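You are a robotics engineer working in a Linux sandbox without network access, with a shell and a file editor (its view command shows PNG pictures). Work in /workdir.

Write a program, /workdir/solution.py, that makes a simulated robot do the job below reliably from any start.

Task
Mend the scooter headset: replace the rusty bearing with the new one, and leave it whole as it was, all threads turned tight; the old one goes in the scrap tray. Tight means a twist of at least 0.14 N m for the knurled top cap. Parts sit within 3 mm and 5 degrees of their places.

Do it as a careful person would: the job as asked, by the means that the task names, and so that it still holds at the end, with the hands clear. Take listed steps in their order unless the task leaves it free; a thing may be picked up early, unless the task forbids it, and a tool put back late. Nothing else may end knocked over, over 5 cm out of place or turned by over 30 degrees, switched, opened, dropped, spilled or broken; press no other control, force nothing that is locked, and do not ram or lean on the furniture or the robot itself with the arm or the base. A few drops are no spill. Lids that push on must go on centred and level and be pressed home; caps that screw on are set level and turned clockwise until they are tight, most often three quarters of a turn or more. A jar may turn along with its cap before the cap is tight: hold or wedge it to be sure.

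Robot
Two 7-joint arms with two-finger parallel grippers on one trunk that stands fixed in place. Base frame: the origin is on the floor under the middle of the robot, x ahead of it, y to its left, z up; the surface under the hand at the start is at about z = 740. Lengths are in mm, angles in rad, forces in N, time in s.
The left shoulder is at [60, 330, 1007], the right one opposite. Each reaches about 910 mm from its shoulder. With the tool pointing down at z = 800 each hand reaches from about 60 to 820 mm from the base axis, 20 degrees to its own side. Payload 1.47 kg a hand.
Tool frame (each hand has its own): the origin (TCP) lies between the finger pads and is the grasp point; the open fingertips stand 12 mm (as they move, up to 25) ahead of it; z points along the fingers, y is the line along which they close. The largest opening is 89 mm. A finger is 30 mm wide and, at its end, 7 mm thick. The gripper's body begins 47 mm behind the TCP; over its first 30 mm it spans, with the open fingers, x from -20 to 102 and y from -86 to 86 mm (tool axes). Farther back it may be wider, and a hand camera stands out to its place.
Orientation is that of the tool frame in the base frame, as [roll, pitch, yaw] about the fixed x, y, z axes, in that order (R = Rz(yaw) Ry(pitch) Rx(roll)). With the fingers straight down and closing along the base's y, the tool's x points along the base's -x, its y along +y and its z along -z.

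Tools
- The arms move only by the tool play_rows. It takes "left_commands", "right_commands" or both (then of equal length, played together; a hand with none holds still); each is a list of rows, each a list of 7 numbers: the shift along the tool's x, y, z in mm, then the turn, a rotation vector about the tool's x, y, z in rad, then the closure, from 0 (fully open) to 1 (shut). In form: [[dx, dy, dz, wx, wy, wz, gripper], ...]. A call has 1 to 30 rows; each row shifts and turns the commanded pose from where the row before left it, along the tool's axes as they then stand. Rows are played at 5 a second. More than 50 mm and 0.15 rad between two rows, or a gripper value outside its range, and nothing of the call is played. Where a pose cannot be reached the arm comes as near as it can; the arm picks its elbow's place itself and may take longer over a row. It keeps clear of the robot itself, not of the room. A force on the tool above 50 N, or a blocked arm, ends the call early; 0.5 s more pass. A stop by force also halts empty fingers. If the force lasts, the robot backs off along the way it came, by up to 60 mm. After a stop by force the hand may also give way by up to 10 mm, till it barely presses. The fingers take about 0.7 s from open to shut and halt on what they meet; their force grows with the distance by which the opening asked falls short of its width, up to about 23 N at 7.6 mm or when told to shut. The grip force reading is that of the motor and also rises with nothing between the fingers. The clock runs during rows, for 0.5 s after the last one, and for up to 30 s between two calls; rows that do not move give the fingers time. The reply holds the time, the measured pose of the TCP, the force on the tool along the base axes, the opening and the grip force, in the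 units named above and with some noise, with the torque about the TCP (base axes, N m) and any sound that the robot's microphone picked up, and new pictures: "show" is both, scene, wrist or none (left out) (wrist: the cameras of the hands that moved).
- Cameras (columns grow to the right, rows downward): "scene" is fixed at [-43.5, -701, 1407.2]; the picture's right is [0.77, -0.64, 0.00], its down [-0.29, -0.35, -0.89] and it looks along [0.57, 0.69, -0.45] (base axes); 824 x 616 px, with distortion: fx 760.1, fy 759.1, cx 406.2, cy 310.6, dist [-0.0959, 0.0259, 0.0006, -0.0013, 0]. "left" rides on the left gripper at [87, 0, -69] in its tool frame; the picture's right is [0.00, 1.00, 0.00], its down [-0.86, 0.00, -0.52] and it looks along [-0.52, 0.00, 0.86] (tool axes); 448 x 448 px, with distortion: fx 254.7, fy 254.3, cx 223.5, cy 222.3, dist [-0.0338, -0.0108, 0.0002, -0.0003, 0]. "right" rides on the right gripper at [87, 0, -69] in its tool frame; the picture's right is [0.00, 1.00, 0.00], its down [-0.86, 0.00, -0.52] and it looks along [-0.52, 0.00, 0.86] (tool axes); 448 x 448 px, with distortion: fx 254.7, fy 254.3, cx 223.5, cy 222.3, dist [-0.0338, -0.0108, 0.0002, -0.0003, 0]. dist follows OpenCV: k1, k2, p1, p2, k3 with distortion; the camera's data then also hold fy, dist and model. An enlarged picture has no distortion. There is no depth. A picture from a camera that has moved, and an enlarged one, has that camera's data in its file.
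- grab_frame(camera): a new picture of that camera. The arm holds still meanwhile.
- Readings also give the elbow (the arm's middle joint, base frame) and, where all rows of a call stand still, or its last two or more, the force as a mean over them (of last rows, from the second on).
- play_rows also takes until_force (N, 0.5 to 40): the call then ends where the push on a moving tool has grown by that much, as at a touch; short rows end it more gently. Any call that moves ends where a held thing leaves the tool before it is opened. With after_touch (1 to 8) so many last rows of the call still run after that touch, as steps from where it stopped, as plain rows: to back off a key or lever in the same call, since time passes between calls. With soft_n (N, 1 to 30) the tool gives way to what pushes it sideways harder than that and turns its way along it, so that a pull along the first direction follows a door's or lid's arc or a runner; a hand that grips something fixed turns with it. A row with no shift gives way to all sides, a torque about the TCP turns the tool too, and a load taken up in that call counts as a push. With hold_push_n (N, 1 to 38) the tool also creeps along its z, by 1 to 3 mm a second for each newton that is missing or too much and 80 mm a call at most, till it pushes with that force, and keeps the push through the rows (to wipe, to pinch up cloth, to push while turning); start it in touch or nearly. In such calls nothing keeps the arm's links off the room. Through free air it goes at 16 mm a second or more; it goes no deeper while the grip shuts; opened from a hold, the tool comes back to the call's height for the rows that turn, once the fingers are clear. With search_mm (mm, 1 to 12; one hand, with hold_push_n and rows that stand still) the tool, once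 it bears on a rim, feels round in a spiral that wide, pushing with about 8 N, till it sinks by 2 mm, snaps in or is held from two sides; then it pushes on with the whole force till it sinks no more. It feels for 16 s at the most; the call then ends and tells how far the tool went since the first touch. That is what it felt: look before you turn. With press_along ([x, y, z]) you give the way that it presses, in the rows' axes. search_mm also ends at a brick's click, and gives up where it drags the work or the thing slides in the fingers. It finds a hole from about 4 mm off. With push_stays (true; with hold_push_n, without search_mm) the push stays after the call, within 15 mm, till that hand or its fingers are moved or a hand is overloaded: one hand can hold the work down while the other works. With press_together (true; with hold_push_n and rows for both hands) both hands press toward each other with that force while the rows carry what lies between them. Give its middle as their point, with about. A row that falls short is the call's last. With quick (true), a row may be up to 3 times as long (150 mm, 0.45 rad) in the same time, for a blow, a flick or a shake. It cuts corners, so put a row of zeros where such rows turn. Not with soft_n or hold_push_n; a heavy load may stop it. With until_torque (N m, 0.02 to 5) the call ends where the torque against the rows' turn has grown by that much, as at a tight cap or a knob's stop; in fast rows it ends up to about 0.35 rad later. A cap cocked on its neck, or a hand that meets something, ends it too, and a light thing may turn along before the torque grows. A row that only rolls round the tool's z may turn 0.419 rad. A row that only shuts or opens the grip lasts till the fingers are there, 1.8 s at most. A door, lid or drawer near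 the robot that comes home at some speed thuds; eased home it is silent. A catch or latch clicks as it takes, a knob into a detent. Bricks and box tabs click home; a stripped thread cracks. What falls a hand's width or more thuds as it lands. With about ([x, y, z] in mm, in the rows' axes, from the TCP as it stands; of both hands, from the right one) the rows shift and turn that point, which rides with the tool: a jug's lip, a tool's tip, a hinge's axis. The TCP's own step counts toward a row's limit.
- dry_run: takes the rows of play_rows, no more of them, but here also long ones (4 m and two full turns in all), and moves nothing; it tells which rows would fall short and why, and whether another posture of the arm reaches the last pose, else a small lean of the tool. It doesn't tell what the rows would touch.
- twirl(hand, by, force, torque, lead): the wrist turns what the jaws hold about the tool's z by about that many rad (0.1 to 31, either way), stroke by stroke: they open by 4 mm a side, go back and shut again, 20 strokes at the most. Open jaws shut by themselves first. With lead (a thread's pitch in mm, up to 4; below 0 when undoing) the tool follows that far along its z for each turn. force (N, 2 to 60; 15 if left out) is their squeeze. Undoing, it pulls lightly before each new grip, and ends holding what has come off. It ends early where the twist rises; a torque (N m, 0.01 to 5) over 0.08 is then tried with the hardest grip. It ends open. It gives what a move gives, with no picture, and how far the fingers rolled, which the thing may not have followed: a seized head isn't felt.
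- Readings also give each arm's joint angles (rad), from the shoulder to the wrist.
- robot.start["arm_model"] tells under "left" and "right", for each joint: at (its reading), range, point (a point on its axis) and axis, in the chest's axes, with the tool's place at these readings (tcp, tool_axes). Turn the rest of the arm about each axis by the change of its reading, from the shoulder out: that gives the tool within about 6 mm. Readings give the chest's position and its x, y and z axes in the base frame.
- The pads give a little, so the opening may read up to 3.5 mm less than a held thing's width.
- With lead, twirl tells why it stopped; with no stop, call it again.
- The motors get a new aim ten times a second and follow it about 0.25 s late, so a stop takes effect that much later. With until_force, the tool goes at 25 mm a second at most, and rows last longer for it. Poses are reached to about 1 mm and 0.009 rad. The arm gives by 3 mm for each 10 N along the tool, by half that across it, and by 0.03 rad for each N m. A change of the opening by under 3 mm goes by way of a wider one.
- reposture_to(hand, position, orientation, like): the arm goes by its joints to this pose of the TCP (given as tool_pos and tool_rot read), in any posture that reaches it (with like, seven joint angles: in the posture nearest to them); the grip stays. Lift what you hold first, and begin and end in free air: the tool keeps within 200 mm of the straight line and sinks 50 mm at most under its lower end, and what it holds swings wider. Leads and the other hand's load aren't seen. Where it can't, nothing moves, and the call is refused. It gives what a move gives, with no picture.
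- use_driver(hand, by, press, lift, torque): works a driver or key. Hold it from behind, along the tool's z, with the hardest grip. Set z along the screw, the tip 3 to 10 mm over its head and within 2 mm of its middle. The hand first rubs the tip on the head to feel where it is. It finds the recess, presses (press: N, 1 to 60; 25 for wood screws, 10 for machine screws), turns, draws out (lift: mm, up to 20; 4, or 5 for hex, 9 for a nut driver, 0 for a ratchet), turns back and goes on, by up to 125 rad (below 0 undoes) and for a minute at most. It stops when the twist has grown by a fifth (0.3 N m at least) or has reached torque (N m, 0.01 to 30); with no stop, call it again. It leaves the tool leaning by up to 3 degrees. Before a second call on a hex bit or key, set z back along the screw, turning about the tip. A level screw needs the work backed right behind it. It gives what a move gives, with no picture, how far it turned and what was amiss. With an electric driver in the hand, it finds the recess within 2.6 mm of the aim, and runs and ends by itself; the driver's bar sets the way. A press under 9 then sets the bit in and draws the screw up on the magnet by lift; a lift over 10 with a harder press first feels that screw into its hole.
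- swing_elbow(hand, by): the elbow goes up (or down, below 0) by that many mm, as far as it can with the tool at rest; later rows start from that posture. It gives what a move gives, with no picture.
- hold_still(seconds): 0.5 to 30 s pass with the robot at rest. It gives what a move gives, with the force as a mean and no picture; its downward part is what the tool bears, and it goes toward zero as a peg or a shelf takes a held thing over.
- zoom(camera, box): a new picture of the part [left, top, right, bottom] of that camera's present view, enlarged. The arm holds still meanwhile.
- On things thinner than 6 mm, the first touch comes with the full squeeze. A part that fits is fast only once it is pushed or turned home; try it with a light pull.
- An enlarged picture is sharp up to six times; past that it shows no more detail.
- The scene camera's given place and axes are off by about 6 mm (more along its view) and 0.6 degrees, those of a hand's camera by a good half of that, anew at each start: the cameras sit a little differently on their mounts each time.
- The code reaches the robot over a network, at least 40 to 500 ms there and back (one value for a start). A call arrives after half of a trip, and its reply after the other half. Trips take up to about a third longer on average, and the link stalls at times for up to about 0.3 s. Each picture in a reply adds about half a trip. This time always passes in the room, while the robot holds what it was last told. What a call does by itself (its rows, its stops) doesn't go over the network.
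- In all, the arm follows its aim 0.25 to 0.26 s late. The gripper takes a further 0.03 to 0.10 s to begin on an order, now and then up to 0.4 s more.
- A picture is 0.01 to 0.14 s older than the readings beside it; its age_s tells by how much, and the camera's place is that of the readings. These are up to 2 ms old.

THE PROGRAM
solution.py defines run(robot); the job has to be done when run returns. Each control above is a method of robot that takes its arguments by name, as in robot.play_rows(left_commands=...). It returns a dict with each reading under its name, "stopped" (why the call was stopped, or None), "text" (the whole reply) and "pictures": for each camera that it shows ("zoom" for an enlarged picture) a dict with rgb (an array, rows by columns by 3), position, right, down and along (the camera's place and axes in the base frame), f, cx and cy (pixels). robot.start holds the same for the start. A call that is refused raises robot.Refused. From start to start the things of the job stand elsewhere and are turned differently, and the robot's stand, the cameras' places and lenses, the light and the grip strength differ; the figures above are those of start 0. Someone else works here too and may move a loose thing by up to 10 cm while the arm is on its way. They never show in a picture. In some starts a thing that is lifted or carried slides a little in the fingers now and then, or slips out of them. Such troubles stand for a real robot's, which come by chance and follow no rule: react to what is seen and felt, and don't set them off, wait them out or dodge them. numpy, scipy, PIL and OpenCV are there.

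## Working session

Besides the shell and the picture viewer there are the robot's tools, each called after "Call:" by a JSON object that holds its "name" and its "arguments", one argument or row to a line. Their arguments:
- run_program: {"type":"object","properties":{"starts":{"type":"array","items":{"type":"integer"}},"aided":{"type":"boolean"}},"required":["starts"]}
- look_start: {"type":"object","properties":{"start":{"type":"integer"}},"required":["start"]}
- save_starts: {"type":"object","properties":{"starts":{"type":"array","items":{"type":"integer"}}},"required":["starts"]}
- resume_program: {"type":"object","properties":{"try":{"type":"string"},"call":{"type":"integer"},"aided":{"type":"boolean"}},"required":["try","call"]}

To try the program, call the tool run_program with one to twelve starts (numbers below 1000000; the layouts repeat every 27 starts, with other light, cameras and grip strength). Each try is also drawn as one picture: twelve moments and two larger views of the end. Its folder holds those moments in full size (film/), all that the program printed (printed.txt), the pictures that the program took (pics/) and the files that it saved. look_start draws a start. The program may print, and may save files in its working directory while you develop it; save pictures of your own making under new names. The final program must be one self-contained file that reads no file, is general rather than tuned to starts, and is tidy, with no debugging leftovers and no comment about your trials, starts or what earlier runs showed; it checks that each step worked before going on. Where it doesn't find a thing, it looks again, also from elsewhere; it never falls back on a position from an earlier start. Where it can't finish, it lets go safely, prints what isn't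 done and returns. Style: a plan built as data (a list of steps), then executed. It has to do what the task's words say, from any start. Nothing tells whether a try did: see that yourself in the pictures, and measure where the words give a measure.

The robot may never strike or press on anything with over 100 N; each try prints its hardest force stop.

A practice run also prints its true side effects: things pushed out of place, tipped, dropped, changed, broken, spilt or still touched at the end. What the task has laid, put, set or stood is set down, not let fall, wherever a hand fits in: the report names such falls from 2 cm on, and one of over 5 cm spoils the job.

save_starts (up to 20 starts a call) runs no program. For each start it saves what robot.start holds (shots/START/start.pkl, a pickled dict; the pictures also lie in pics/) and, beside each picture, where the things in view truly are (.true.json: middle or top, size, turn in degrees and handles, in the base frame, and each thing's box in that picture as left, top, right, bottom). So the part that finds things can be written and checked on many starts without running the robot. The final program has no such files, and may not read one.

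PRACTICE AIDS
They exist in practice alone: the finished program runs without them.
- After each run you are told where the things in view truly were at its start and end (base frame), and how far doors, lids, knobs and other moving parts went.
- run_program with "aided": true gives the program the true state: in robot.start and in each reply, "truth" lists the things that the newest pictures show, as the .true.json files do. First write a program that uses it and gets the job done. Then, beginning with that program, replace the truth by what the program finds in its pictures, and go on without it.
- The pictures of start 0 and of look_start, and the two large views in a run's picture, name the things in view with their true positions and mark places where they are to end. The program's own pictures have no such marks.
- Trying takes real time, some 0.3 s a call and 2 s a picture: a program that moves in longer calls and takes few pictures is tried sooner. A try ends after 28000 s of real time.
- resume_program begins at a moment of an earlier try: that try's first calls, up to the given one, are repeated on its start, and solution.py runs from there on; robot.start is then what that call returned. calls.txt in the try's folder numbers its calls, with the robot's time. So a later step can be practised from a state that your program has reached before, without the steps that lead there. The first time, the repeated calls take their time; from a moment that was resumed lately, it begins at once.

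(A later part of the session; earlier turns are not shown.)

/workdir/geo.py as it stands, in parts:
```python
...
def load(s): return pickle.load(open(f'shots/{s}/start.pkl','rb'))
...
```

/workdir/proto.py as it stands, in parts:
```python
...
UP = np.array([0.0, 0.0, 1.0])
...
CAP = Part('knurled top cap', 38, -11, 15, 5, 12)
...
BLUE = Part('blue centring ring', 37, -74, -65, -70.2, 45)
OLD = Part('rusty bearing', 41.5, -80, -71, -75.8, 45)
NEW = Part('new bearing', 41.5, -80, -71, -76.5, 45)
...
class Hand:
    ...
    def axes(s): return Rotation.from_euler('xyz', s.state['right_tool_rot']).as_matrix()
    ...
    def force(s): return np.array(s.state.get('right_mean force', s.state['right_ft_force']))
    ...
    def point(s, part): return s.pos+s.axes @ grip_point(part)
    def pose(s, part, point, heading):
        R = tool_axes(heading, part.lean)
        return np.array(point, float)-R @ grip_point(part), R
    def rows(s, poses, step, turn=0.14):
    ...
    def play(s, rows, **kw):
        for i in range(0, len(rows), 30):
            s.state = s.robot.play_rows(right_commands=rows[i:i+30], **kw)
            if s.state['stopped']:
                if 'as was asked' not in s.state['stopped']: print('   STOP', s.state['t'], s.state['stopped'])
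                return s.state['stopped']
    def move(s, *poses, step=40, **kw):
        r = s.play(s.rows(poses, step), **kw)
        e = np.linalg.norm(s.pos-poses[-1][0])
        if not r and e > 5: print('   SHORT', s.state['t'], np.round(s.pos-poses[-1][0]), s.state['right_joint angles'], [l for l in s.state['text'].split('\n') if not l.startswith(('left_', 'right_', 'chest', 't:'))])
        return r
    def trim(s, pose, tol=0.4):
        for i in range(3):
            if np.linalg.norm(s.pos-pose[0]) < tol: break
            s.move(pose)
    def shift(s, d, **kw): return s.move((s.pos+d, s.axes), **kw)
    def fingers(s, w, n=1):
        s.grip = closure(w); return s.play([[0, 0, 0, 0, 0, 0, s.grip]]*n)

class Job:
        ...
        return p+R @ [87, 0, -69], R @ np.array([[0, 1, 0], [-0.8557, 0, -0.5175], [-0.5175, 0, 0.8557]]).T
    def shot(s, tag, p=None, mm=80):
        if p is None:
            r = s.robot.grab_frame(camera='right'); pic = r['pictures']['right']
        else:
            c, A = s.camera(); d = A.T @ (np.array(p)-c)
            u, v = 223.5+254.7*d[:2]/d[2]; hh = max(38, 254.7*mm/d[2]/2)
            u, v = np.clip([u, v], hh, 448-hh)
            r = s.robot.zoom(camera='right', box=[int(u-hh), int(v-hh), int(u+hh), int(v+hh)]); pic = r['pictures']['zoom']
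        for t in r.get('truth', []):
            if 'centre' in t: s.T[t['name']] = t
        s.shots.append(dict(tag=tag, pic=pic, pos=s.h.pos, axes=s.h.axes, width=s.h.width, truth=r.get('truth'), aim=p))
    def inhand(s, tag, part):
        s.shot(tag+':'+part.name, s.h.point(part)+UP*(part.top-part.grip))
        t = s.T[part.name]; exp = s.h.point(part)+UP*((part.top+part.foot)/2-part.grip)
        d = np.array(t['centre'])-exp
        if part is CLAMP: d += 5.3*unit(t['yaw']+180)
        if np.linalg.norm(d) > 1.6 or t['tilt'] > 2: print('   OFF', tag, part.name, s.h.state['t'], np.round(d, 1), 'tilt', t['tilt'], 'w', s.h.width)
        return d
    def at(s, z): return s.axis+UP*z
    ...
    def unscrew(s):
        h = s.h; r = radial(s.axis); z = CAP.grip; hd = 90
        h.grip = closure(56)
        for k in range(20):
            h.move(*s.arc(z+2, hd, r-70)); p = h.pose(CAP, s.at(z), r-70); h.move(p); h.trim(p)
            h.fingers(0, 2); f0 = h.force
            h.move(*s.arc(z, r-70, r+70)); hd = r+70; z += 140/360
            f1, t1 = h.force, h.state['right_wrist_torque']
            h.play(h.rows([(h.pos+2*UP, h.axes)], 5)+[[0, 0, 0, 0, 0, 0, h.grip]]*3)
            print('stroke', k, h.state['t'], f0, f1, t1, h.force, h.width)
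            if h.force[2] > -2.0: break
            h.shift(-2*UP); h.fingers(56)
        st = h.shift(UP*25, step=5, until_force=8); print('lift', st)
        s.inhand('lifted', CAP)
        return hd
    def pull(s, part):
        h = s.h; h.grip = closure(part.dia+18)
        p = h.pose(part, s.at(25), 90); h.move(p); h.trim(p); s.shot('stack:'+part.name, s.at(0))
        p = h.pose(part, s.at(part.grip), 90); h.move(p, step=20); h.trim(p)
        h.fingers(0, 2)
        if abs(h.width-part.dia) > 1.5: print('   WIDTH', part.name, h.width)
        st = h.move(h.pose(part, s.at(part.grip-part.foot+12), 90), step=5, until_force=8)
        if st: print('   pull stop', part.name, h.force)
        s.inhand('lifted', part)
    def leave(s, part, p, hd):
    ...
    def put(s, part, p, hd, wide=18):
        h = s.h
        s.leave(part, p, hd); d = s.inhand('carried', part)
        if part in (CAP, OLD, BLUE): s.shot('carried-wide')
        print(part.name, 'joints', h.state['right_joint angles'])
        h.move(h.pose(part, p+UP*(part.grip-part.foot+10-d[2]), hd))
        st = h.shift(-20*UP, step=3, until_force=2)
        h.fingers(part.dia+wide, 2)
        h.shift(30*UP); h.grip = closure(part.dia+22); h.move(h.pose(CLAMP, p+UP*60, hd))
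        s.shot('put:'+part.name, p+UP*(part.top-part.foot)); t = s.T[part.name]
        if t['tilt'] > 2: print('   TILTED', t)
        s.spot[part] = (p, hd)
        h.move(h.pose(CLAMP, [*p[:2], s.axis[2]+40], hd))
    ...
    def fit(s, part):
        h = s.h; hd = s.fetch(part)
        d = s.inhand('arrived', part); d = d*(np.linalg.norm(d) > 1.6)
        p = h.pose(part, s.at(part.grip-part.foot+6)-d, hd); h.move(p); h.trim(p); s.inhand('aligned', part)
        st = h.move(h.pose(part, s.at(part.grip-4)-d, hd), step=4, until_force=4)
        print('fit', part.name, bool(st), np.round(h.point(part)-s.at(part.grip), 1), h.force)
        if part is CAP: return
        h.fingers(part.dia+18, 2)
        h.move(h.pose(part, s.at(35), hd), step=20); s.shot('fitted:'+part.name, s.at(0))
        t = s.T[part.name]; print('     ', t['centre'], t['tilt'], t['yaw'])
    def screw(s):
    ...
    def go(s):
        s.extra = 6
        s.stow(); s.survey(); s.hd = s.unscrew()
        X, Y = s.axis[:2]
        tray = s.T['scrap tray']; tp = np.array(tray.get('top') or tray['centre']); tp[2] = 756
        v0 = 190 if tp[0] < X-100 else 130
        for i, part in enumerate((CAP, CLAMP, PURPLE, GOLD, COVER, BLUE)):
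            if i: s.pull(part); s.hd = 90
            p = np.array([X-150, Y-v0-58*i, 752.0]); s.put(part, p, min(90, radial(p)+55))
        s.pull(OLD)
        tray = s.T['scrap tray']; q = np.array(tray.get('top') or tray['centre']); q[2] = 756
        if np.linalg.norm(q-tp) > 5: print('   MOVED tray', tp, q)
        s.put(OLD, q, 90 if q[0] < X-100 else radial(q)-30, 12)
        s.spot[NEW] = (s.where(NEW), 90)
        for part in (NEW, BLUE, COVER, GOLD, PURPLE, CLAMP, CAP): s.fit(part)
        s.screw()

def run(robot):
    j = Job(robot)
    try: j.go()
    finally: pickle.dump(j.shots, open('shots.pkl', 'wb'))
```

View /workdir/runs/010_start3/film.png

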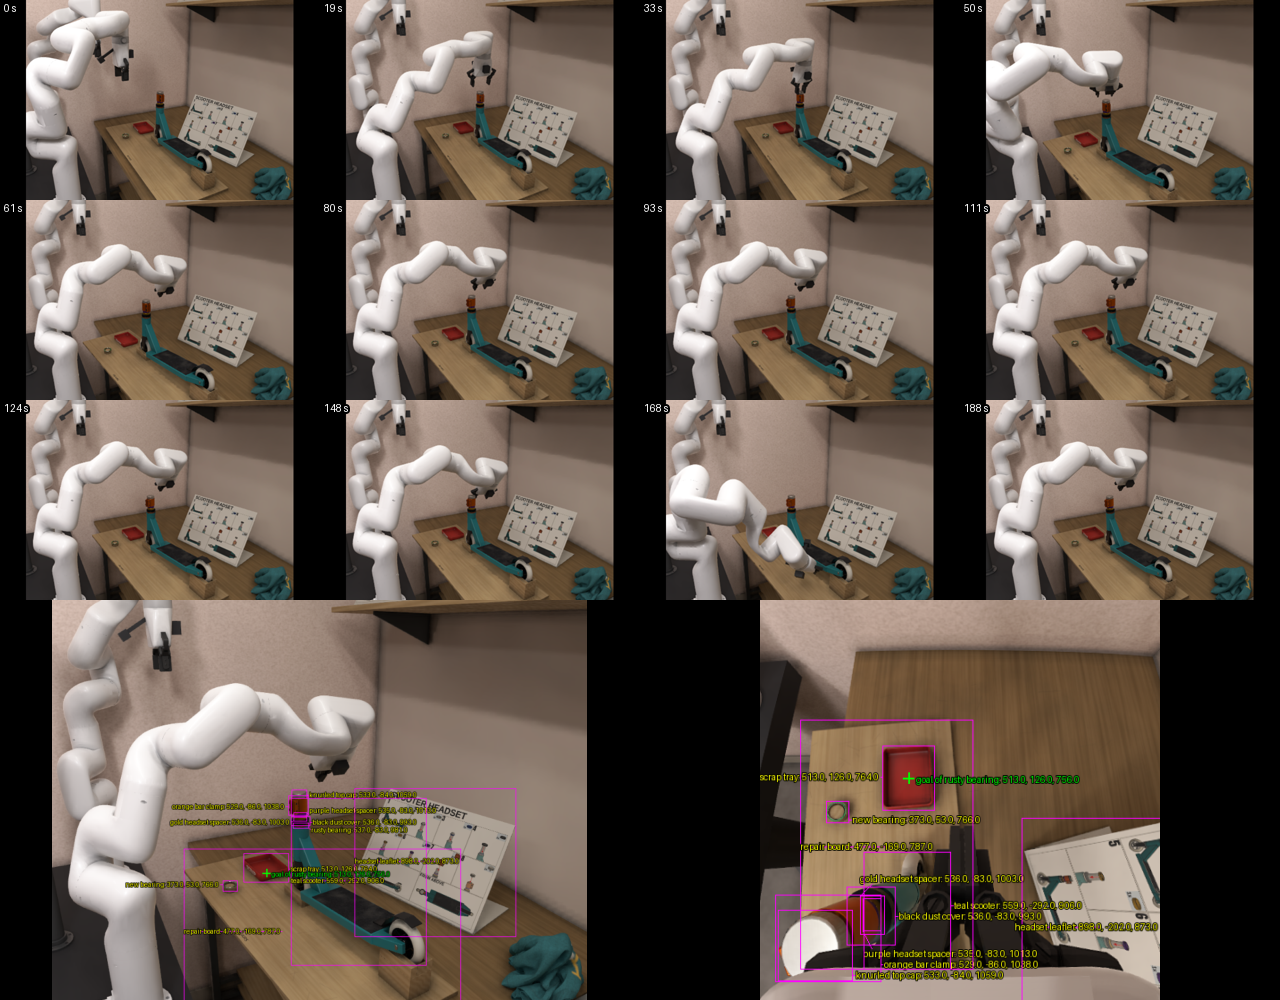

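```bash
cd /workdir; python3 - <<'E'
s=open('proto.py').read()
s=s.replace('''                if 'as was asked' not in s.state['stopped']: print('   STOP', s.state['t'], s.state['stopped'])
''','''                if 'as was asked' not in s.state['stopped']: print('   STOP', s.state['t'], s.state['stopped'])
                if 'limit' in s.state['stopped'] or 'blocked' in s.state['stopped']: raise RuntimeError('hard stop')
''')
s=s.replace('''            h.play(h.rows([(h.pos+2*UP, h.axes)], 5)+[[0, 0, 0, 0, 0, 0, h.grip]]*3)
            print('stroke', k, h.state['t'], f0, f1, t1, h.force, h.width)
            if h.force[2] > -2.0: break
            h.shift(-2*UP); h.fingers(56)
        st = h.shift(UP*25, step=5, until_force=8); print('lift', st)
''','''            p = h.pos
            st = h.shift(25*UP, step=2, until_force=5+max(0, f1[2]))
            print('stroke', k, h.state['t'], f0, f1, t1, h.force, h.width, np.round(h.pos-p, 1), s.T[CAP.name]['centre'])
            if not st: break
            h.fingers(56)
        else: raise RuntimeError('cap')
''')
s=s.replace('''        if st: print('   pull stop', part.name, h.force)
''','''        if st: print('   pull stop', part.name, h.force); s.shot('err', s.at(0)); raise RuntimeError('pull')
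''')
s=s.replace('''    def inhand(s, tag, part):
        s.shot(tag+':'+part.name, s.h.point(part)+UP*(part.top-part.grip))
''','''    def inhand(s, tag, part):
        s.shot(tag+':'+part.name, s.h.point(part)+UP*(part.top-part.grip))
        if s.h.width < 20:
            s.shot('lost-wide'); print('   LOST', tag, s.h.state['t'], s.T.get(part.name)); raise RuntimeError('lost')
''')
s=s.replace('''    finally: pickle.dump''','''    except RuntimeError as e: print('ENDED', e)
    finally: pickle.dump''')
open('proto.py','w').write(s)
E
cp proto.py solution.py
```

```text
(no output)
```

Call:
{"name": "run_program", "arguments": {
  "starts": [3],
  "aided": true
}}

```text
start 3: the program ran to its end; ended at 749 s after 471 calls; force stops 0; side effects: none; picture: runs/011_start3/film.png
truly, at the start (base frame, mm): new bearing middle [461.0, 116.0, 766.0], turned -90.0 degrees; black dust cover middle [621.0, -34.0, 993.0], turned -90.0 degrees; gold headset spacer middle [621.0, -34.0, 1004.0], turned -90.0 degrees; purple headset spacer middle [621.0, -34.0, 1013.0], turned -90.0 degrees; orange bar clamp middle [621.0, -39.0, 1038.0], turned -90.0 degrees; knurled top cap middle [621.0, -34.0, 1059.0], turned -90.0 degrees; rusty bearing middle [621.0, -34.0, 981.0], turned -90.0 degrees; scrap tray top [606.0, 176.0, 756.0], turned 90.0 degrees; teal scooter middle [621.0, -244.0, 906.0], turned -90.0 degrees
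truly, at the end (base frame, mm): new bearing middle [621.0, -34.0, 981.0], turned -91.0 degrees; blue centring ring middle [621.0, -34.0, 987.0], turned -90.0 degrees; black dust cover middle [793.0, -280.0, 746.0], turned -6.0 degrees; gold headset spacer middle [731.0, -100.0, 745.0], turned 112.0 degrees; purple headset spacer middle [621.0, -34.0, 997.0], turned -90.0 degrees; orange bar clamp middle [621.0, -39.0, 1022.0], turned -90.0 degrees; knurled top cap middle [621.0, -34.0, 1059.0], turned 12.0 degrees; rusty bearing middle [606.0, 177.0, 760.0], turned -167.0 degrees; scrap tray top [606.0, 176.0, 756.0], turned 90.0 degrees; teal scooter middle [621.0, -244.0, 906.0], turned -90.0 degrees; repair board middle [546.0, -114.0, 787.0], turned -90.0 degrees; scrap tray middle [606.0, 176.0, 764.0], turned -90.0 degrees
, -34.0, 987.0] 0 -89.0
black dust cover joints [0.328, 0.284, -0.78, 2.534, 1.566, 0.918, -2.567]
   OFF arrived black dust cover 472.5 [-1.8  2.1 -0.8] tilt 1 w 47.9
fit black dust cover True [ 2.2 -2.4 63.4] [0.  0.9 0.2]
      [624.0, -38.0, 1051.0] 52 -101.0
gold headset spacer joints [0.363, 0.229, -0.67, 2.555, 1.539, 0.862, -2.567]
fit gold headset spacer True [ 0.5 -0.9 65.4] [0.2 0.5 1.5]
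      [731.0, -100.0, 745.0] 180 112.0
purple headset spacer joints [0.428, 0.232, -0.593, 2.539, 1.538, 0.85, -2.564]
fit purple headset spacer False [ 0.4  0.  -5.6] [-0.1  0.  -0.5]
      [621.0, -34.0, 997.0] 0 -90.0
orange bar clamp joints [0.546, 0.185, -0.569, 2.524, 1.471, 0.831, -2.485]
fit orange bar clamp True [ 0.6  0.5 36.5] [-0.3 -0.6 -1.2]
      [621.0, -40.0, 1022.0] 0 -90.0
knurled top cap joints [0.801, 0.192, -0.45, 2.431, 0.574, 0.489, -1.489]
fit knurled top cap True [ 0.3 -0.1  4.8] [-0.4  0.2 -0.4]
stroke 0 592.2 None [-0.5  1.7 -0.7] [0.02, 0.01, 0.01] 38.1 [-1.1  0.2  9.3]
stroke 1 607.8 None [-0.7 -0.1  0.4] [-0.01, 0.05, -0.01] 37.7 [-0.2 -0.1  8.2]
stroke 2 621.4 None [-0.1  1.3 -0.4] [-0.02, 0.07, 0.04] 37.2 [-0.4 -0.3  8.6]
stroke 3 636.8 None [ 0.   1.5 -0.9] [0.02, 0.05, -0.02] 37.3 [-0.8  0.4  7.8]
stroke 4 652.2 None [ 1.4 -1.1  0.6] [0.23, -0.24, 0.04] 38.0 [-0.1 -0.5  7.1]
stroke 5 667.4 None [0.  1.3 0. ] [-0.01, 0.0, -0.01] 37.8 [-0.9  0.2  7.5]
stroke 6 683.1 None [-0.3  2.  -0.9] [0.05, 0.1, -0.02] 37.4 [-0.7  0.3  6.5]
stroke 7 697.5 None [ 0.9 -0.3 -0.4] [0.03, 0.07, 0.0] 37.2 [-0.8  0.1  5.7]
stroke 8 710.8 None [0.1 0.8 0.2] [0.01, 0.0, 0.04] 37.6 [-0.8  0.2  6.2]
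stroke 9 725.8 None [0.  0.9 0.4] [0.03, 0.03, 0.03] 37.8 [-1.   0.5  5.6]
   STOP 738.1 stopped in row 5 (right hand): the torque grew by the amount asked; the commanded pose is now the measured one
stroke 10 738.1 stopped in row 5 (right hand): the torque grew by the amount asked; the commanded pose is now the measured one [-0.5 -0.4  1. ] [0.02, -0.01, -0.15] 37.8 [-0.1  0.4  6. ]
   tight 73.5 [0.75 0.16 0.31] [-0.11, -0.18, 0.15] []
   tight 72.2 [ 0.66 -0.04 -0.29] [-0.09, -0.22, 0.19] []
   tight 69.9 [ 0.3  -0.45  0.08] [-0.01, -0.09, 0.18] []
   tight 68.2 [ 0.25 -0.52 -0.04] [-0.08, -0.19, 0.16] []
   tight 66.4 [1.07 1.18 0.1 ] [-0.14, -0.31, 0.21] []
   tight 64.3 [0.11 0.74 0.29] [0.01, -0.07, 0.22] []
{'name': 'knurled top cap', 'centre': [621.0, -34.0, 1059.0], 'size': [38.0, 38.0, 26.0], 'yaw': 12.0, 'tilt': 0, 'foot_top_z': [1046.0, 1072.0]}
```

```bash
cd /workdir; R=runs/011_start3; head -42 $R/printed.txt | cut -c1-190; ls $R; cat > shots.py <<'E'
import sys, pickle
from PIL import Image, ImageDraw
def sheet(items,out,cols=5,size=380):
    rows=(len(items)+cols-1)//cols
    W=Image.new('RGB',(cols*size,rows*size))
    for n,(t,a) in enumerate(items):
        im=Image.fromarray(a); im=im.resize((size,int(size*im.height/im.width)),Image.LANCZOS); ImageDraw.Draw(im).text((3,3),t,fill=(255,255,0))
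        W.paste(im,((n%cols)*size,(n//cols)*size))
    W.save(out)
if __name__=='__main__':
    S=pickle.load(open(f'runs/{sys.argv[1]}/shots.pkl','rb'))
    if len(sys.argv)==2: print([(i,s['tag'][:16]) for i,s in enumerate(S)])
    else:
        idx=eval(sys.argv[2]); sheet([(f"{i} {S[i]['tag']}",S[i]['pic']['rgb']) for i in idx],'view/a.png',*(map(int,sys.argv[3:])))
E
python3 shots.py 011_start3
```

```text
stow 1.5 None [0.581, -0.098, -0.065, 0.695, -0.009, 2.541, -2.632]
stroke 0 31.4 [ 0.12  0.59 -0.13] [0.7 3.2 1.6] [0.05, -0.04, -0.01] [ 0.2  1.5 -0.1] 38.2 [0.2 0.  0.1] [621.0, -34.0, 1059.0]
stroke 1 48.2 [ 0.01 -0.04  0.04] [ 0.7  3.1 -0.1] [0.02, -0.06, -0.01] [ 1.3  1.9 -0.8] 38.2 [0.8 0.  0. ] [621.0, -34.0, 1059.0]
stroke 2 65.1 [0.05 0.26 0.17] [0.6 4.6 0.2] [0.05, -0.12, -0.02] [0.2 2.4 0.2] 37.5 [0.3 0.  0. ] [621.0, -34.0, 1059.0]
stroke 3 80.8 [ 0.1   0.43 -0.22] [1.7 2.7 0.5] [0.03, -0.15, -0.01] [0.9 2.2 0.1] 36.9 [-0.5  0.   0.1] [621.0, -34.0, 1059.0]
stroke 4 98.0 [ 0.04  0.05 -0.33] [0.  3.4 3.1] [0.02, 0.0, -0.02] [ 1.1  2.1 -0.1] 37.5 [0.8 0.1 0. ] [621.0, -34.0, 1059.0]
stroke 5 114.7 [-0.18 -0.45  0.34] [0.9 0.1 0.7] [-0.04, -0.19, 0.0] [-0.1 -0.9 -0.5] 38.1 [0.8 0.2 0. ] [621.0, -34.0, 1059.0]
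stroke 6 130.2 [ 0.14 -0.71  0.04] [ 0.   2.9 -0.5] [0.04, 0.0, -0.05] [ 0.5  0.4 -0.1] 38.1 [0.6 0.1 0.1] [621.0, -34.0, 1059.0]
stroke 7 145.4 [-0.25 -0.09  0.51] [0.4 0.6 3.2] [-0.04, 0.0, -0.04] [ 0.7 -0.3 -2.1] 37.4 [1.5 0.1 0.1] [621.0, -34.0, 1059.0]
stroke 8 161.9 [ 0.2  -0.03 -0.09] [-0.7  3.   1.4] [0.04, 0.02, -0.01] [0.1 3.1 0.2] 37.1 [0.4 0.  0. ] [621.0, -34.0, 1059.0]
stroke 9 177.8 [-0.01  0.07  1.11] [0.4 2.7 3.3] [0.0, 0.09, 0.03] [ 0.2 -0.7 -1.7] 37.9 [ 1.4 -0.1 -0.2] [621.0, -34.0, 1059.0]
stroke 10 193.4 [0.07 0.   0.18] [0.8 2.5 0.4] [0.02, -0.03, -0.02] [ 0.2 -0.7  0.3] 38.0 [-0.2 -0.5 23.8] [621.0, -34.0, 1059.0]
knurled top cap joints [0.305, 0.023, 0.009, 2.41, 0.316, 0.623, -1.281]
orange bar clamp joints [0.079, -0.035, -0.108, 2.553, 1.23, 0.78, -2.241]
   OFF carried purple headset spacer 255.2 [0.1 1.5 1.3] tilt 1 w 35.2
purple headset spacer joints [0.051, -0.01, -0.222, 2.585, 1.288, 0.77, -2.318]
gold headset spacer joints [0.028, -0.017, -0.339, 2.594, 1.29, 0.766, -2.321]
   OFF carried black dust cover 318.1 [1.1 1.5 0.3] tilt 2 w 47.4
black dust cover joints [0.002, 0.009, -0.445, 2.574, 1.311, 0.77, -2.339]
   OFF lifted blue centring ring 345.2 [ 0.1  0.9 -1.7] tilt 0 w 36.4
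   OFF carried blue centring ring 351.1 [ 0.9  1.2 -0.8] tilt 0 w 36.4
blue centring ring joints [-0.038, 0.03, -0.539, 2.536, 1.299, 0.782, -2.306]
rusty bearing joints [1.237, 0.834, -0.572, 1.604, -0.459, 0.19, 1.171]
new bearing joints [0.661, 0.522, 0.066, 2.009, 1.487, 0.536, -2.18]
fit new bearing True [0.3 0.1 0.1] [ 0.4 -0.6  0.3]
      [621.0, -34.0, 981.0] 0 -90.0
blue centring ring joints [0.18, 0.3, -0.761, 2.494, 1.557, 0.925, -2.539]
   OFF picked blue centring ring 435.4 [-1.6 -0.6  0. ] tilt 0 w 37.0
   OFF arrived blue centring ring 440.5 [-0.1 -1.3 -1.1] tilt 0 w 37.0
   OFF aligned blue centring ring 443.9 [ 0.5 -1.7  0.6] tilt 0 w 37.0
fit blue centring ring False [-0.2  1.1  0.1] [-0.1  0.4  2.9]
      [621.0, -34.0, 987.0] 0 -89.0
black dust cover joints [0.328, 0.284, -0.78, 2.534, 1.566, 0.918, -2.567]
   OFF arrived black dust cover 472.5 [-1.8  2.1 -0.8] tilt 1 w 47.9
fit black dust cover True [ 2.2 -2.4 63.4] [0.  0.9 0.2]
      [624.0, -38.0, 1051.0] 52 -101.0
gold headset spacer joints [0.363, 0.229, -0.67, 2.555, 1.539, 0.862, -2.567]
fit gold headset spacer True [ 0.5 -0.9 65.4] [0.2 0.5 1.5]
      [731.0, -100.0, 745.0] 180 112.0
purple headset spacer joints [0.428, 0.232, -0.593, 2.539, 1.538, 0.85, -2.564]
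fit purple headset spacer False [ 0.4  0.  -5.6] [-0.1  0.  -0.5]
      [621.0, -34.0, 997.0] 0 -90.0
calls.txt
film
film.png
pics
printed.txt
shots.pkl
solution.py
[(0, 'survey'), (1, 'calib'), (2, 'calib'), (3, 'calib'), (4, 'calib'), (5, 'lifted:knurled t'), (6, 'carried:knurled '), (7, 'carried-wide'), (8, 'put:knurled top '), (9, 'stack:orange bar'), (10, 'lifted:orange ba'), (11, 'carried:orange b'), (12, 'put:orange bar c'), (13, 'stack:purple hea'), (14, 'lifted:purple he'), (15, 'carried:purple h'), (16, 'put:purple heads'), (17, 'stack:gold heads'), (18, 'lifted:gold head'), (19, 'carried:gold hea'), (20, 'put:gold headset'), (21, 'stack:black dust'), (22, 'lifted:black dus'), (23, 'carried:black du'), (24, 'put:black dust c'), (25, 'stack:blue centr'), (26, 'lifted:blue cent'), (27, 'carried:blue cen'), (28, 'carried-wide'), (29, 'put:blue centrin'), (30, 'stack:rusty bear'), (31, 'lifted:rusty bea'), (32, 'carried:rusty be'), (33, 'carried-wide'), (34, 'put:rusty bearin'), (35, 'high-wide:new be'), (36, 'lying:new bearin'), (37, 'picked:new beari'), (38, 'arrived:new bear'), (39, 'aligned:new bear'), (40, 'fitted:new beari'), (41, 'high:blue centri'), (42, 'lying:blue centr'), (43, 'picked:blue cent'), (44, 'arrived:blue cen'), (45, 'aligned:blue cen'), (46, 'fitted:blue cent'), (47, 'high-wide:black '), (48, 'lying:black dust'), (49, 'picked:black dus'), (50, 'arrived:black du'), (51, 'aligned:black du'), (52, 'fitted:black dus'), (53, 'high:gold headse'), (54, 'lying:gold heads'), (55, 'picked:gold head'), (56, 'arrived:gold hea'), (57, 'aligned:gold hea'), (58, 'fitted:gold head'), (59, 'high:purple head'), (60, 'lying:purple hea'), (61, 'picked:purple he'), (62, 'arrived:purple h'), (63, 'aligned:purple h'), (64, 'fitted:purple he'), (65, 'high:orange bar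 '), (66, 'lying:orange bar'), (67, 'picked:orange ba'), (68, 'arrived:orange b'), (69, 'aligned:orange b'), (70, 'fitted:orange ba'), (71, 'high-wide:knurle'), (72, 'lying:knurled to'), (73, 'picked:knurled t'), (74, 'arrived:knurled '), (75, 'aligned:knurled '), (76, 'done')]
```

```bash
cd /workdir; python3 shots.py 011_start3 "[0,1,2,3,4,5,6,7,8,9,32,33,35,36,39,45,48,51,69,75]" 5 370; grep -n "" runs/011_start3/calls.txt | tail -12 | cut -d: -f2
```

```text
460 735.2 s play_rows
461 736.5 s play_rows
462 738.1 s play_rows
463 739.5 s play_rows
464 740.8 s play_rows
465 742.1 s play_rows
466 743.5 s play_rows
467 744.8 s play_rows
468 746.1 s play_rows
469 747.2 s play_rows
470 748.5 s play_rows
471 748.7 s zoom
```

View /workdir/view/a.png

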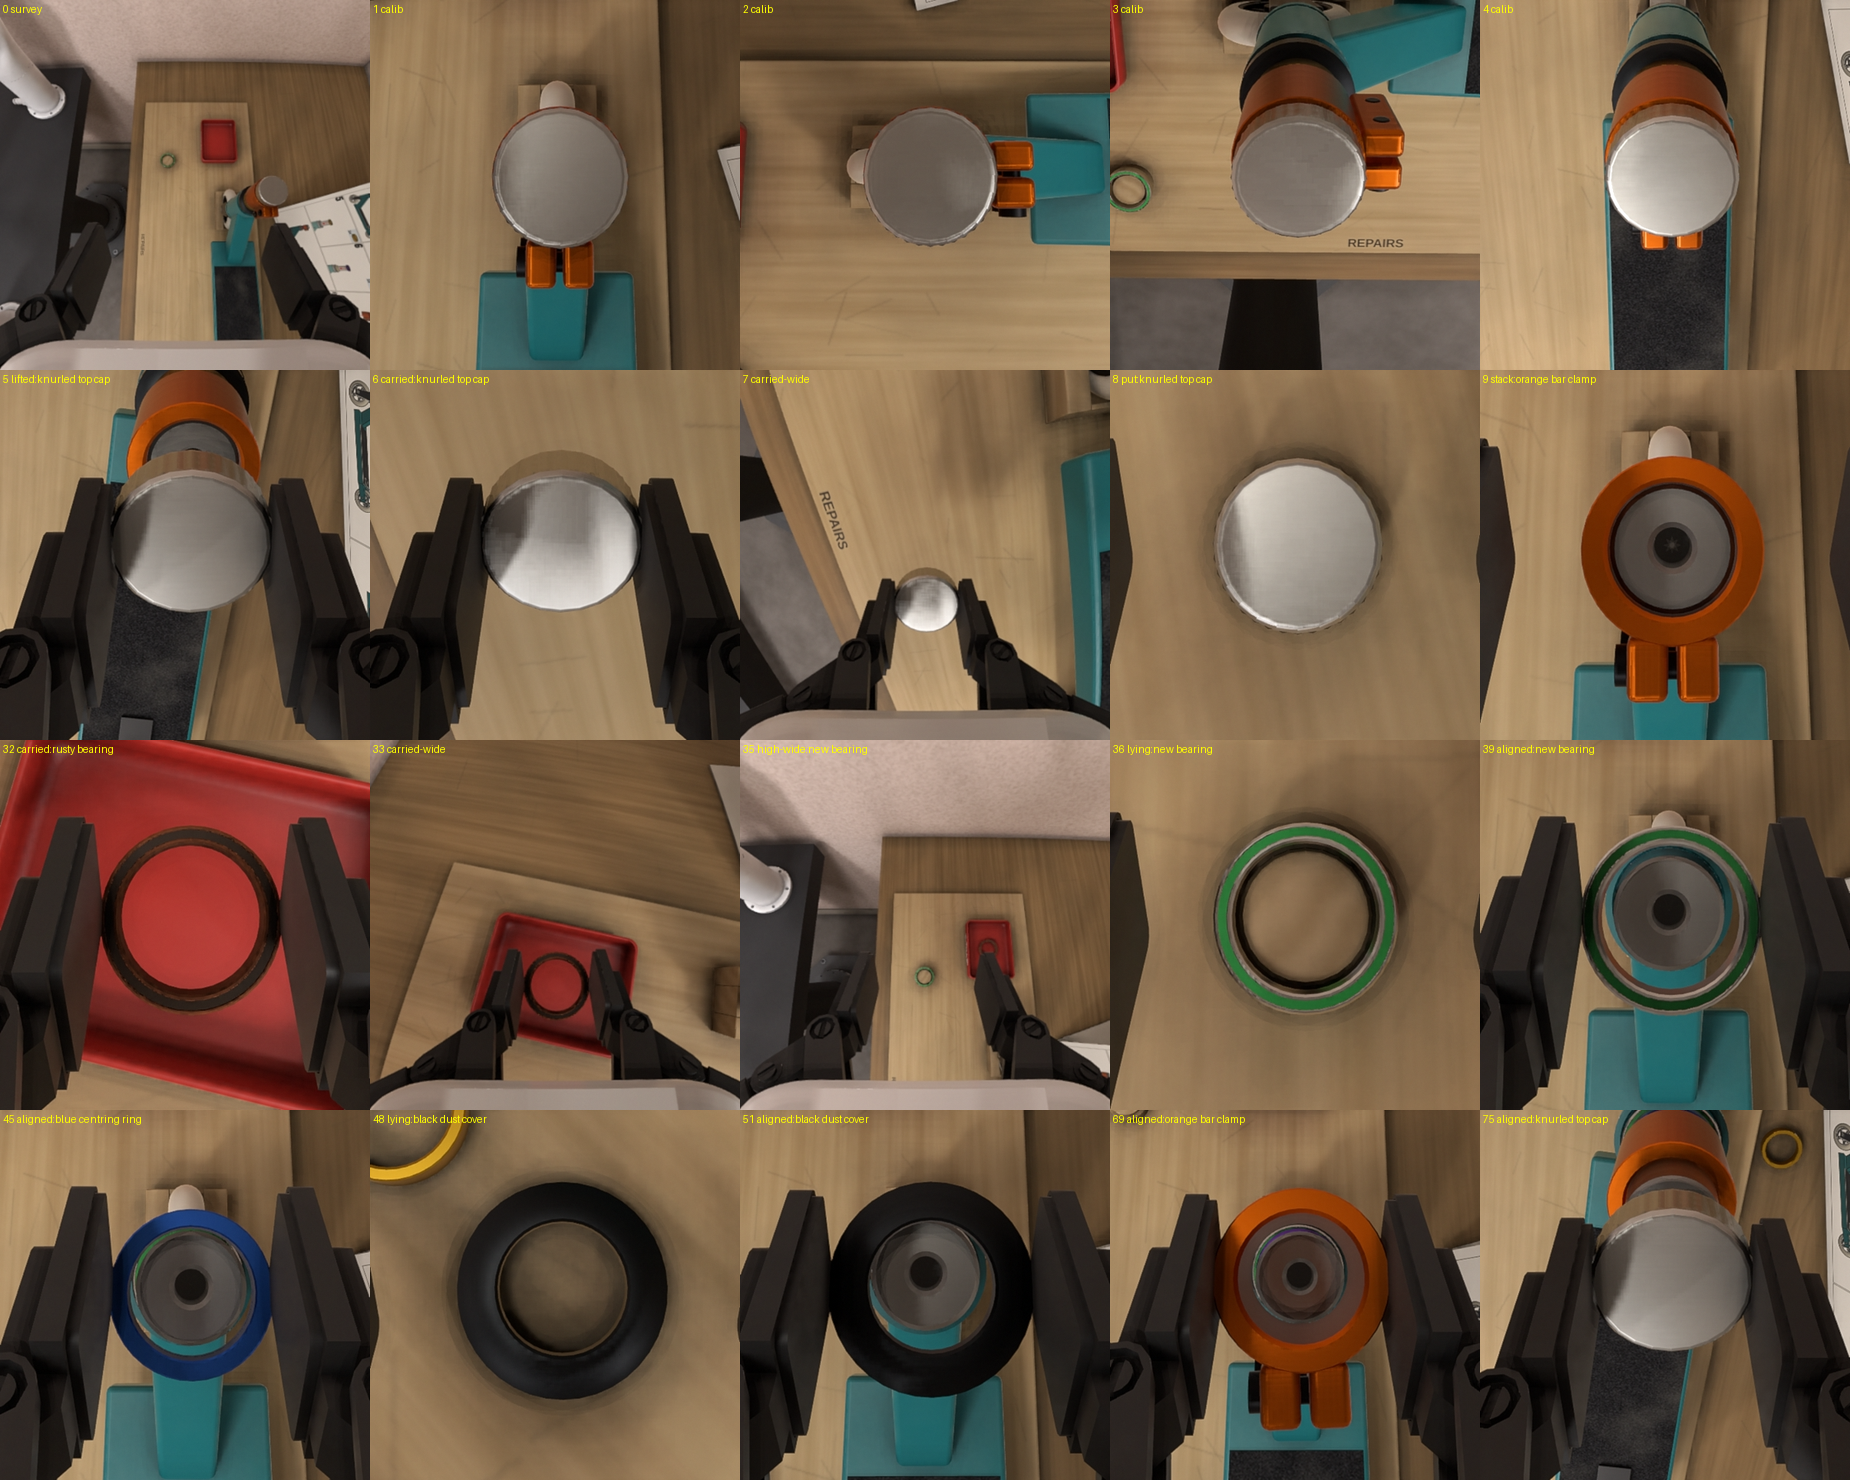

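```bash
cd /workdir; sed '/^def run(robot)/,$d' proto.py > solution.py; cat >> solution.py <<'E'
def run(robot):
    h = Hand(robot); h.grip = 1.0
    c = h.point(CAP)
    def rep(tag):
        T = []
        for i in range(4):
            h.state = robot.hold_still(seconds=0.5); T.append(h.state['right_wrist_torque'])
        t = [t for t in robot.grab_frame(camera='right')['truth'] if 'cap' in t['name']][0]
        print(tag, 'head', round(math.degrees(math.atan2(h.axes[1, 0], h.axes[0, 0])), 1), 'F', h.force, 'T', np.round(np.mean(T, 0), 2), 'cap', t['yaw'], t['foot_top_z'], h.width, h.state['right_grip_force'])
    rep('start')
    for k in range(12):
        hd = math.degrees(math.atan2(h.axes[1, 0], h.axes[0, 0]))
        h.play(h.rows([h.pose(CAP, c, hd-(3 if k < 6 else 10))], 5, 0.03))
        x = [l for l in h.state['text'].split('\n') if not l.startswith(('left_', 'right', 'chest', 't:'))]
        rep(f"{h.state['right_wrist_torque']} {x}")
    print(h.state['text'])
E
```

```text
(no output)
```

Call:
{"name": "resume_program", "arguments": {
  "try": "runs/011_start3",
  "call": 462,
  "aided": true
}}

```text
start 3: the program ran to its end; ended at 826 s after 77 calls; force stops 0; side effects: top cap is still touched; picture: runs/012_start3/film.png
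truly, at the start (base frame, mm): new bearing middle [461.0, 116.0, 766.0], turned -90.0 degrees; black dust cover middle [621.0, -34.0, 993.0], turned -90.0 degrees; gold headset spacer middle [621.0, -34.0, 1004.0], turned -90.0 degrees; purple headset spacer middle [621.0, -34.0, 1013.0], turned -90.0 degrees; orange bar clamp middle [621.0, -39.0, 1038.0], turned -90.0 degrees; knurled top cap middle [621.0, -34.0, 1059.0], turned -90.0 degrees; rusty bearing middle [621.0, -34.0, 981.0], turned -90.0 degrees; scrap tray top [606.0, 176.0, 756.0], turned 90.0 degrees; teal scooter middle [621.0, -244.0, 906.0], turned -90.0 degrees
truly, at the end (base frame, mm): new bearing middle [621.0, -34.0, 981.0], turned -91.0 degrees; blue centring ring middle [621.0, -34.0, 987.0], turned -90.0 degrees; black dust cover middle [793.0, -280.0, 746.0], turned -6.0 degrees; gold headset spacer middle [731.0, -100.0, 745.0], turned 112.0 degrees; purple headset spacer middle [621.0, -34.0, 997.0], turned -90.0 degrees; orange bar clamp middle [621.0, -39.0, 1022.0], turned -90.0 degrees; knurled top cap middle [620.0, -34.0, 1059.0], turned 7.0 degrees; rusty bearing middle [606.0, 177.0, 760.0], turned -167.0 degrees; scrap tray top [606.0, 176.0, 756.0], turned 90.0 degrees; teal scooter middle [620.0, -244.0, 906.0], turned -90.0 degrees; repair board middle [546.0, -114.0, 787.0], turned -90.0 degrees; scrap tray middle [606.0, 176.0, 764.0], turned -90.0 degrees; headset leaflet middle [898.0, -202.0, 873.0], turned -75.0 degrees
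start head 73.6 F [-0.01 -0.1   0.01] T [ 0.   -0.   -0.14] cap 23.0 [1046.0, 1072.0] 37.7 28.0
[-0.08, -0.19, 0.17] [] head 71.0 F [ 0.67 -0.51 -0.15] T [-0.08 -0.22  0.13] cap 20.0 [1046.0, 1072.0] 37.7 28.1
[-0.12, -0.2, 0.22] [] head 68.0 F [0.74 0.33 0.36] T [-0.1  -0.22  0.16] cap 17.0 [1046.0, 1072.0] 37.7 28.1
[-0.11, -0.16, 0.2] [] head 65.3 F [ 0.68 -0.03  0.08] T [-0.1  -0.18  0.2 ] cap 15.0 [1046.0, 1072.0] 37.7 27.9
[-0.06, -0.08, 0.24] [] head 62.3 F [0.33 0.31 0.  ] T [-0.02 -0.02  0.23] cap 12.0 [1046.0, 1072.0] 37.7 28.6
[-0.11, -0.24, 0.25] [] head 59.4 F [ 0.8   0.12 -0.34] T [-0.12 -0.19  0.2 ] cap 9.0 [1046.0, 1072.0] 37.7 28.2
[0.0, 0.01, 0.52] [] head 56.4 F [ 0.03 -0.19 -0.04] T [-0.01  0.01  0.42] cap 7.0 [1046.0, 1072.0] 37.7 27.8
[0.04, -0.01, 0.27] [] head 46.2 F [-0.11 -0.65 -0.16] T [-0.    0.02  0.23] cap 7.0 [1046.0, 1072.0] 37.7 27.9
[-0.01, 0.0, 0.6] [] head 36.4 F [ 0.3  -0.3   0.32] T [-0.01 -0.02  0.47] cap 7.0 [1045.0, 1072.0] 37.7 27.9
[0.01, 0.0, 0.33] [] head 26.1 F [ 0.42 -0.26  0.06] T [-0.01 -0.03  0.34] cap 7.0 [1046.0, 1072.0] 38.1 27.2
[-0.03, -0.01, 0.46] [] head 16.4 F [ 0.4  -0.02 -0.19] T [-0.02 -0.02  0.4 ] cap 7.0 [1046.0, 1072.0] 37.1 28.1
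[0.01, 0.02, 0.38] [] head 6.2 F [ 0.04 -0.44 -0.09] T [0.02 0.01 0.34] cap 7.0 [1046.0, 1072.0] 38.1 27.9
[-0.04, 0.05, 0.29] [] head -3.9 F [ 0.19 -2.69 -0.25] T [0.06 0.02 0.32] cap 7.0 [1046.0, 1072.0] 37.3 27.6
t: 825.3
left_tool_pos: [261.0, 219.9, 1383.8]
left_tool_rot: [3.141, 0.0, -3.141]
left_ft_force: [0.4, -0.3, 0.1]
left_mean force: [-0.24, 0.21, 0.34]
left_wrist_torque: [0.01, 0.02, 0.01]
left_grip_width: 88.6
left_grip_force: 0.1
left_joint angles: [0.578, -0.093, -0.059, 0.689, -0.01, 2.546, -2.632]
left_elbow: [83.7, 317.7, 1301.9]
right_tool_pos: [615.7, -33.3, 1086.7]
right_tool_rot: [3.14, -0.215, -0.068]
right_ft_force: [0.0, -2.2, 0.1]
right_mean force: [0.19, -2.69, -0.25]
right_wrist_torque: [0.11, -0.03, 0.31]
right_grip_width: 37.3
right_grip_force: 27.6
right_joint angles: [1.056, 0.511, -0.78, 1.203, 0.264, 1.365, 0.417]
right_elbow: [178.3, -192.1, 1241.9]
chest position: [0.0, -0.1, 1007.0]
chest axes: [[1.0, 0.0, 0.0], [0.0, 1.0, 0.0001], [0.0, -0.0001, 1.0]]
```

```bash
cd /workdir
python3 - <<'E'
s=open('proto.py').read()
s=s.replace('''    def shot(s, tag, p=None, mm=80):
''','''    def shot(s, tag, p=None, mm=80):
        s.h.play([[0, 0, 0, 0, 0, 0, s.h.grip]]*2)
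''')
s=s.replace("if np.linalg.norm(d) > 1.6 or t['tilt'] > 2: print","if np.linalg.norm(d) > 1.9 or t['tilt'] > 2: print")
s=s.replace("d = d*(np.linalg.norm(d) > 1.6)","d = d*(np.linalg.norm(d) > 1.9)")
s=s.replace('''        if part is CAP: return
        h.fingers''','''        for k in range(4):
            if (h.point(part)-s.at(part.grip))[2] < 8: break
            s.inhand('stuck', part); h.shift(3*UP); q = h.point(part)
            p = h.pose(part, [*(s.axis-d)[:2], q[2]], hd); h.move(p); h.trim(p, 0.25)
            st = h.move(h.pose(part, s.at(part.grip-4)-d, hd), step=4, until_force=7)
            print('  refit', part.name, bool(st), np.round(h.point(part)-s.at(part.grip), 1), h.force)
        else: raise RuntimeError('not seated')
        if part is CAP: return
        h.fingers''')
s=s.replace("        print(part.name, 'joints', h.state['right_joint angles'])\n        h.fingers(0, 2)","        if part is NEW: print(part.name, 'joints', h.state['right_joint angles'])\n        h.fingers(0, 2)")
s=s.replace("        print(part.name, 'joints', h.state['right_joint angles'])\n        h.move","        if part in (CAP, BLUE, OLD): print(part.name, 'joints', h.state['right_joint angles'])\n        h.move")
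s=s.replace("            print('stroke', k, h.state['t'], f0, f1, t1, h.force, h.width, np.round(h.pos-p, 1), s.T[CAP.name]['centre'])\n            if not st: break","            if not st: print('strokes', k+1); break")
s=s.replace("        s.screw()\n","        print('FINISHED')\n")
open('proto.py','w').write(s)
E
cp proto.py solution.py
```

```text
(no output)
```

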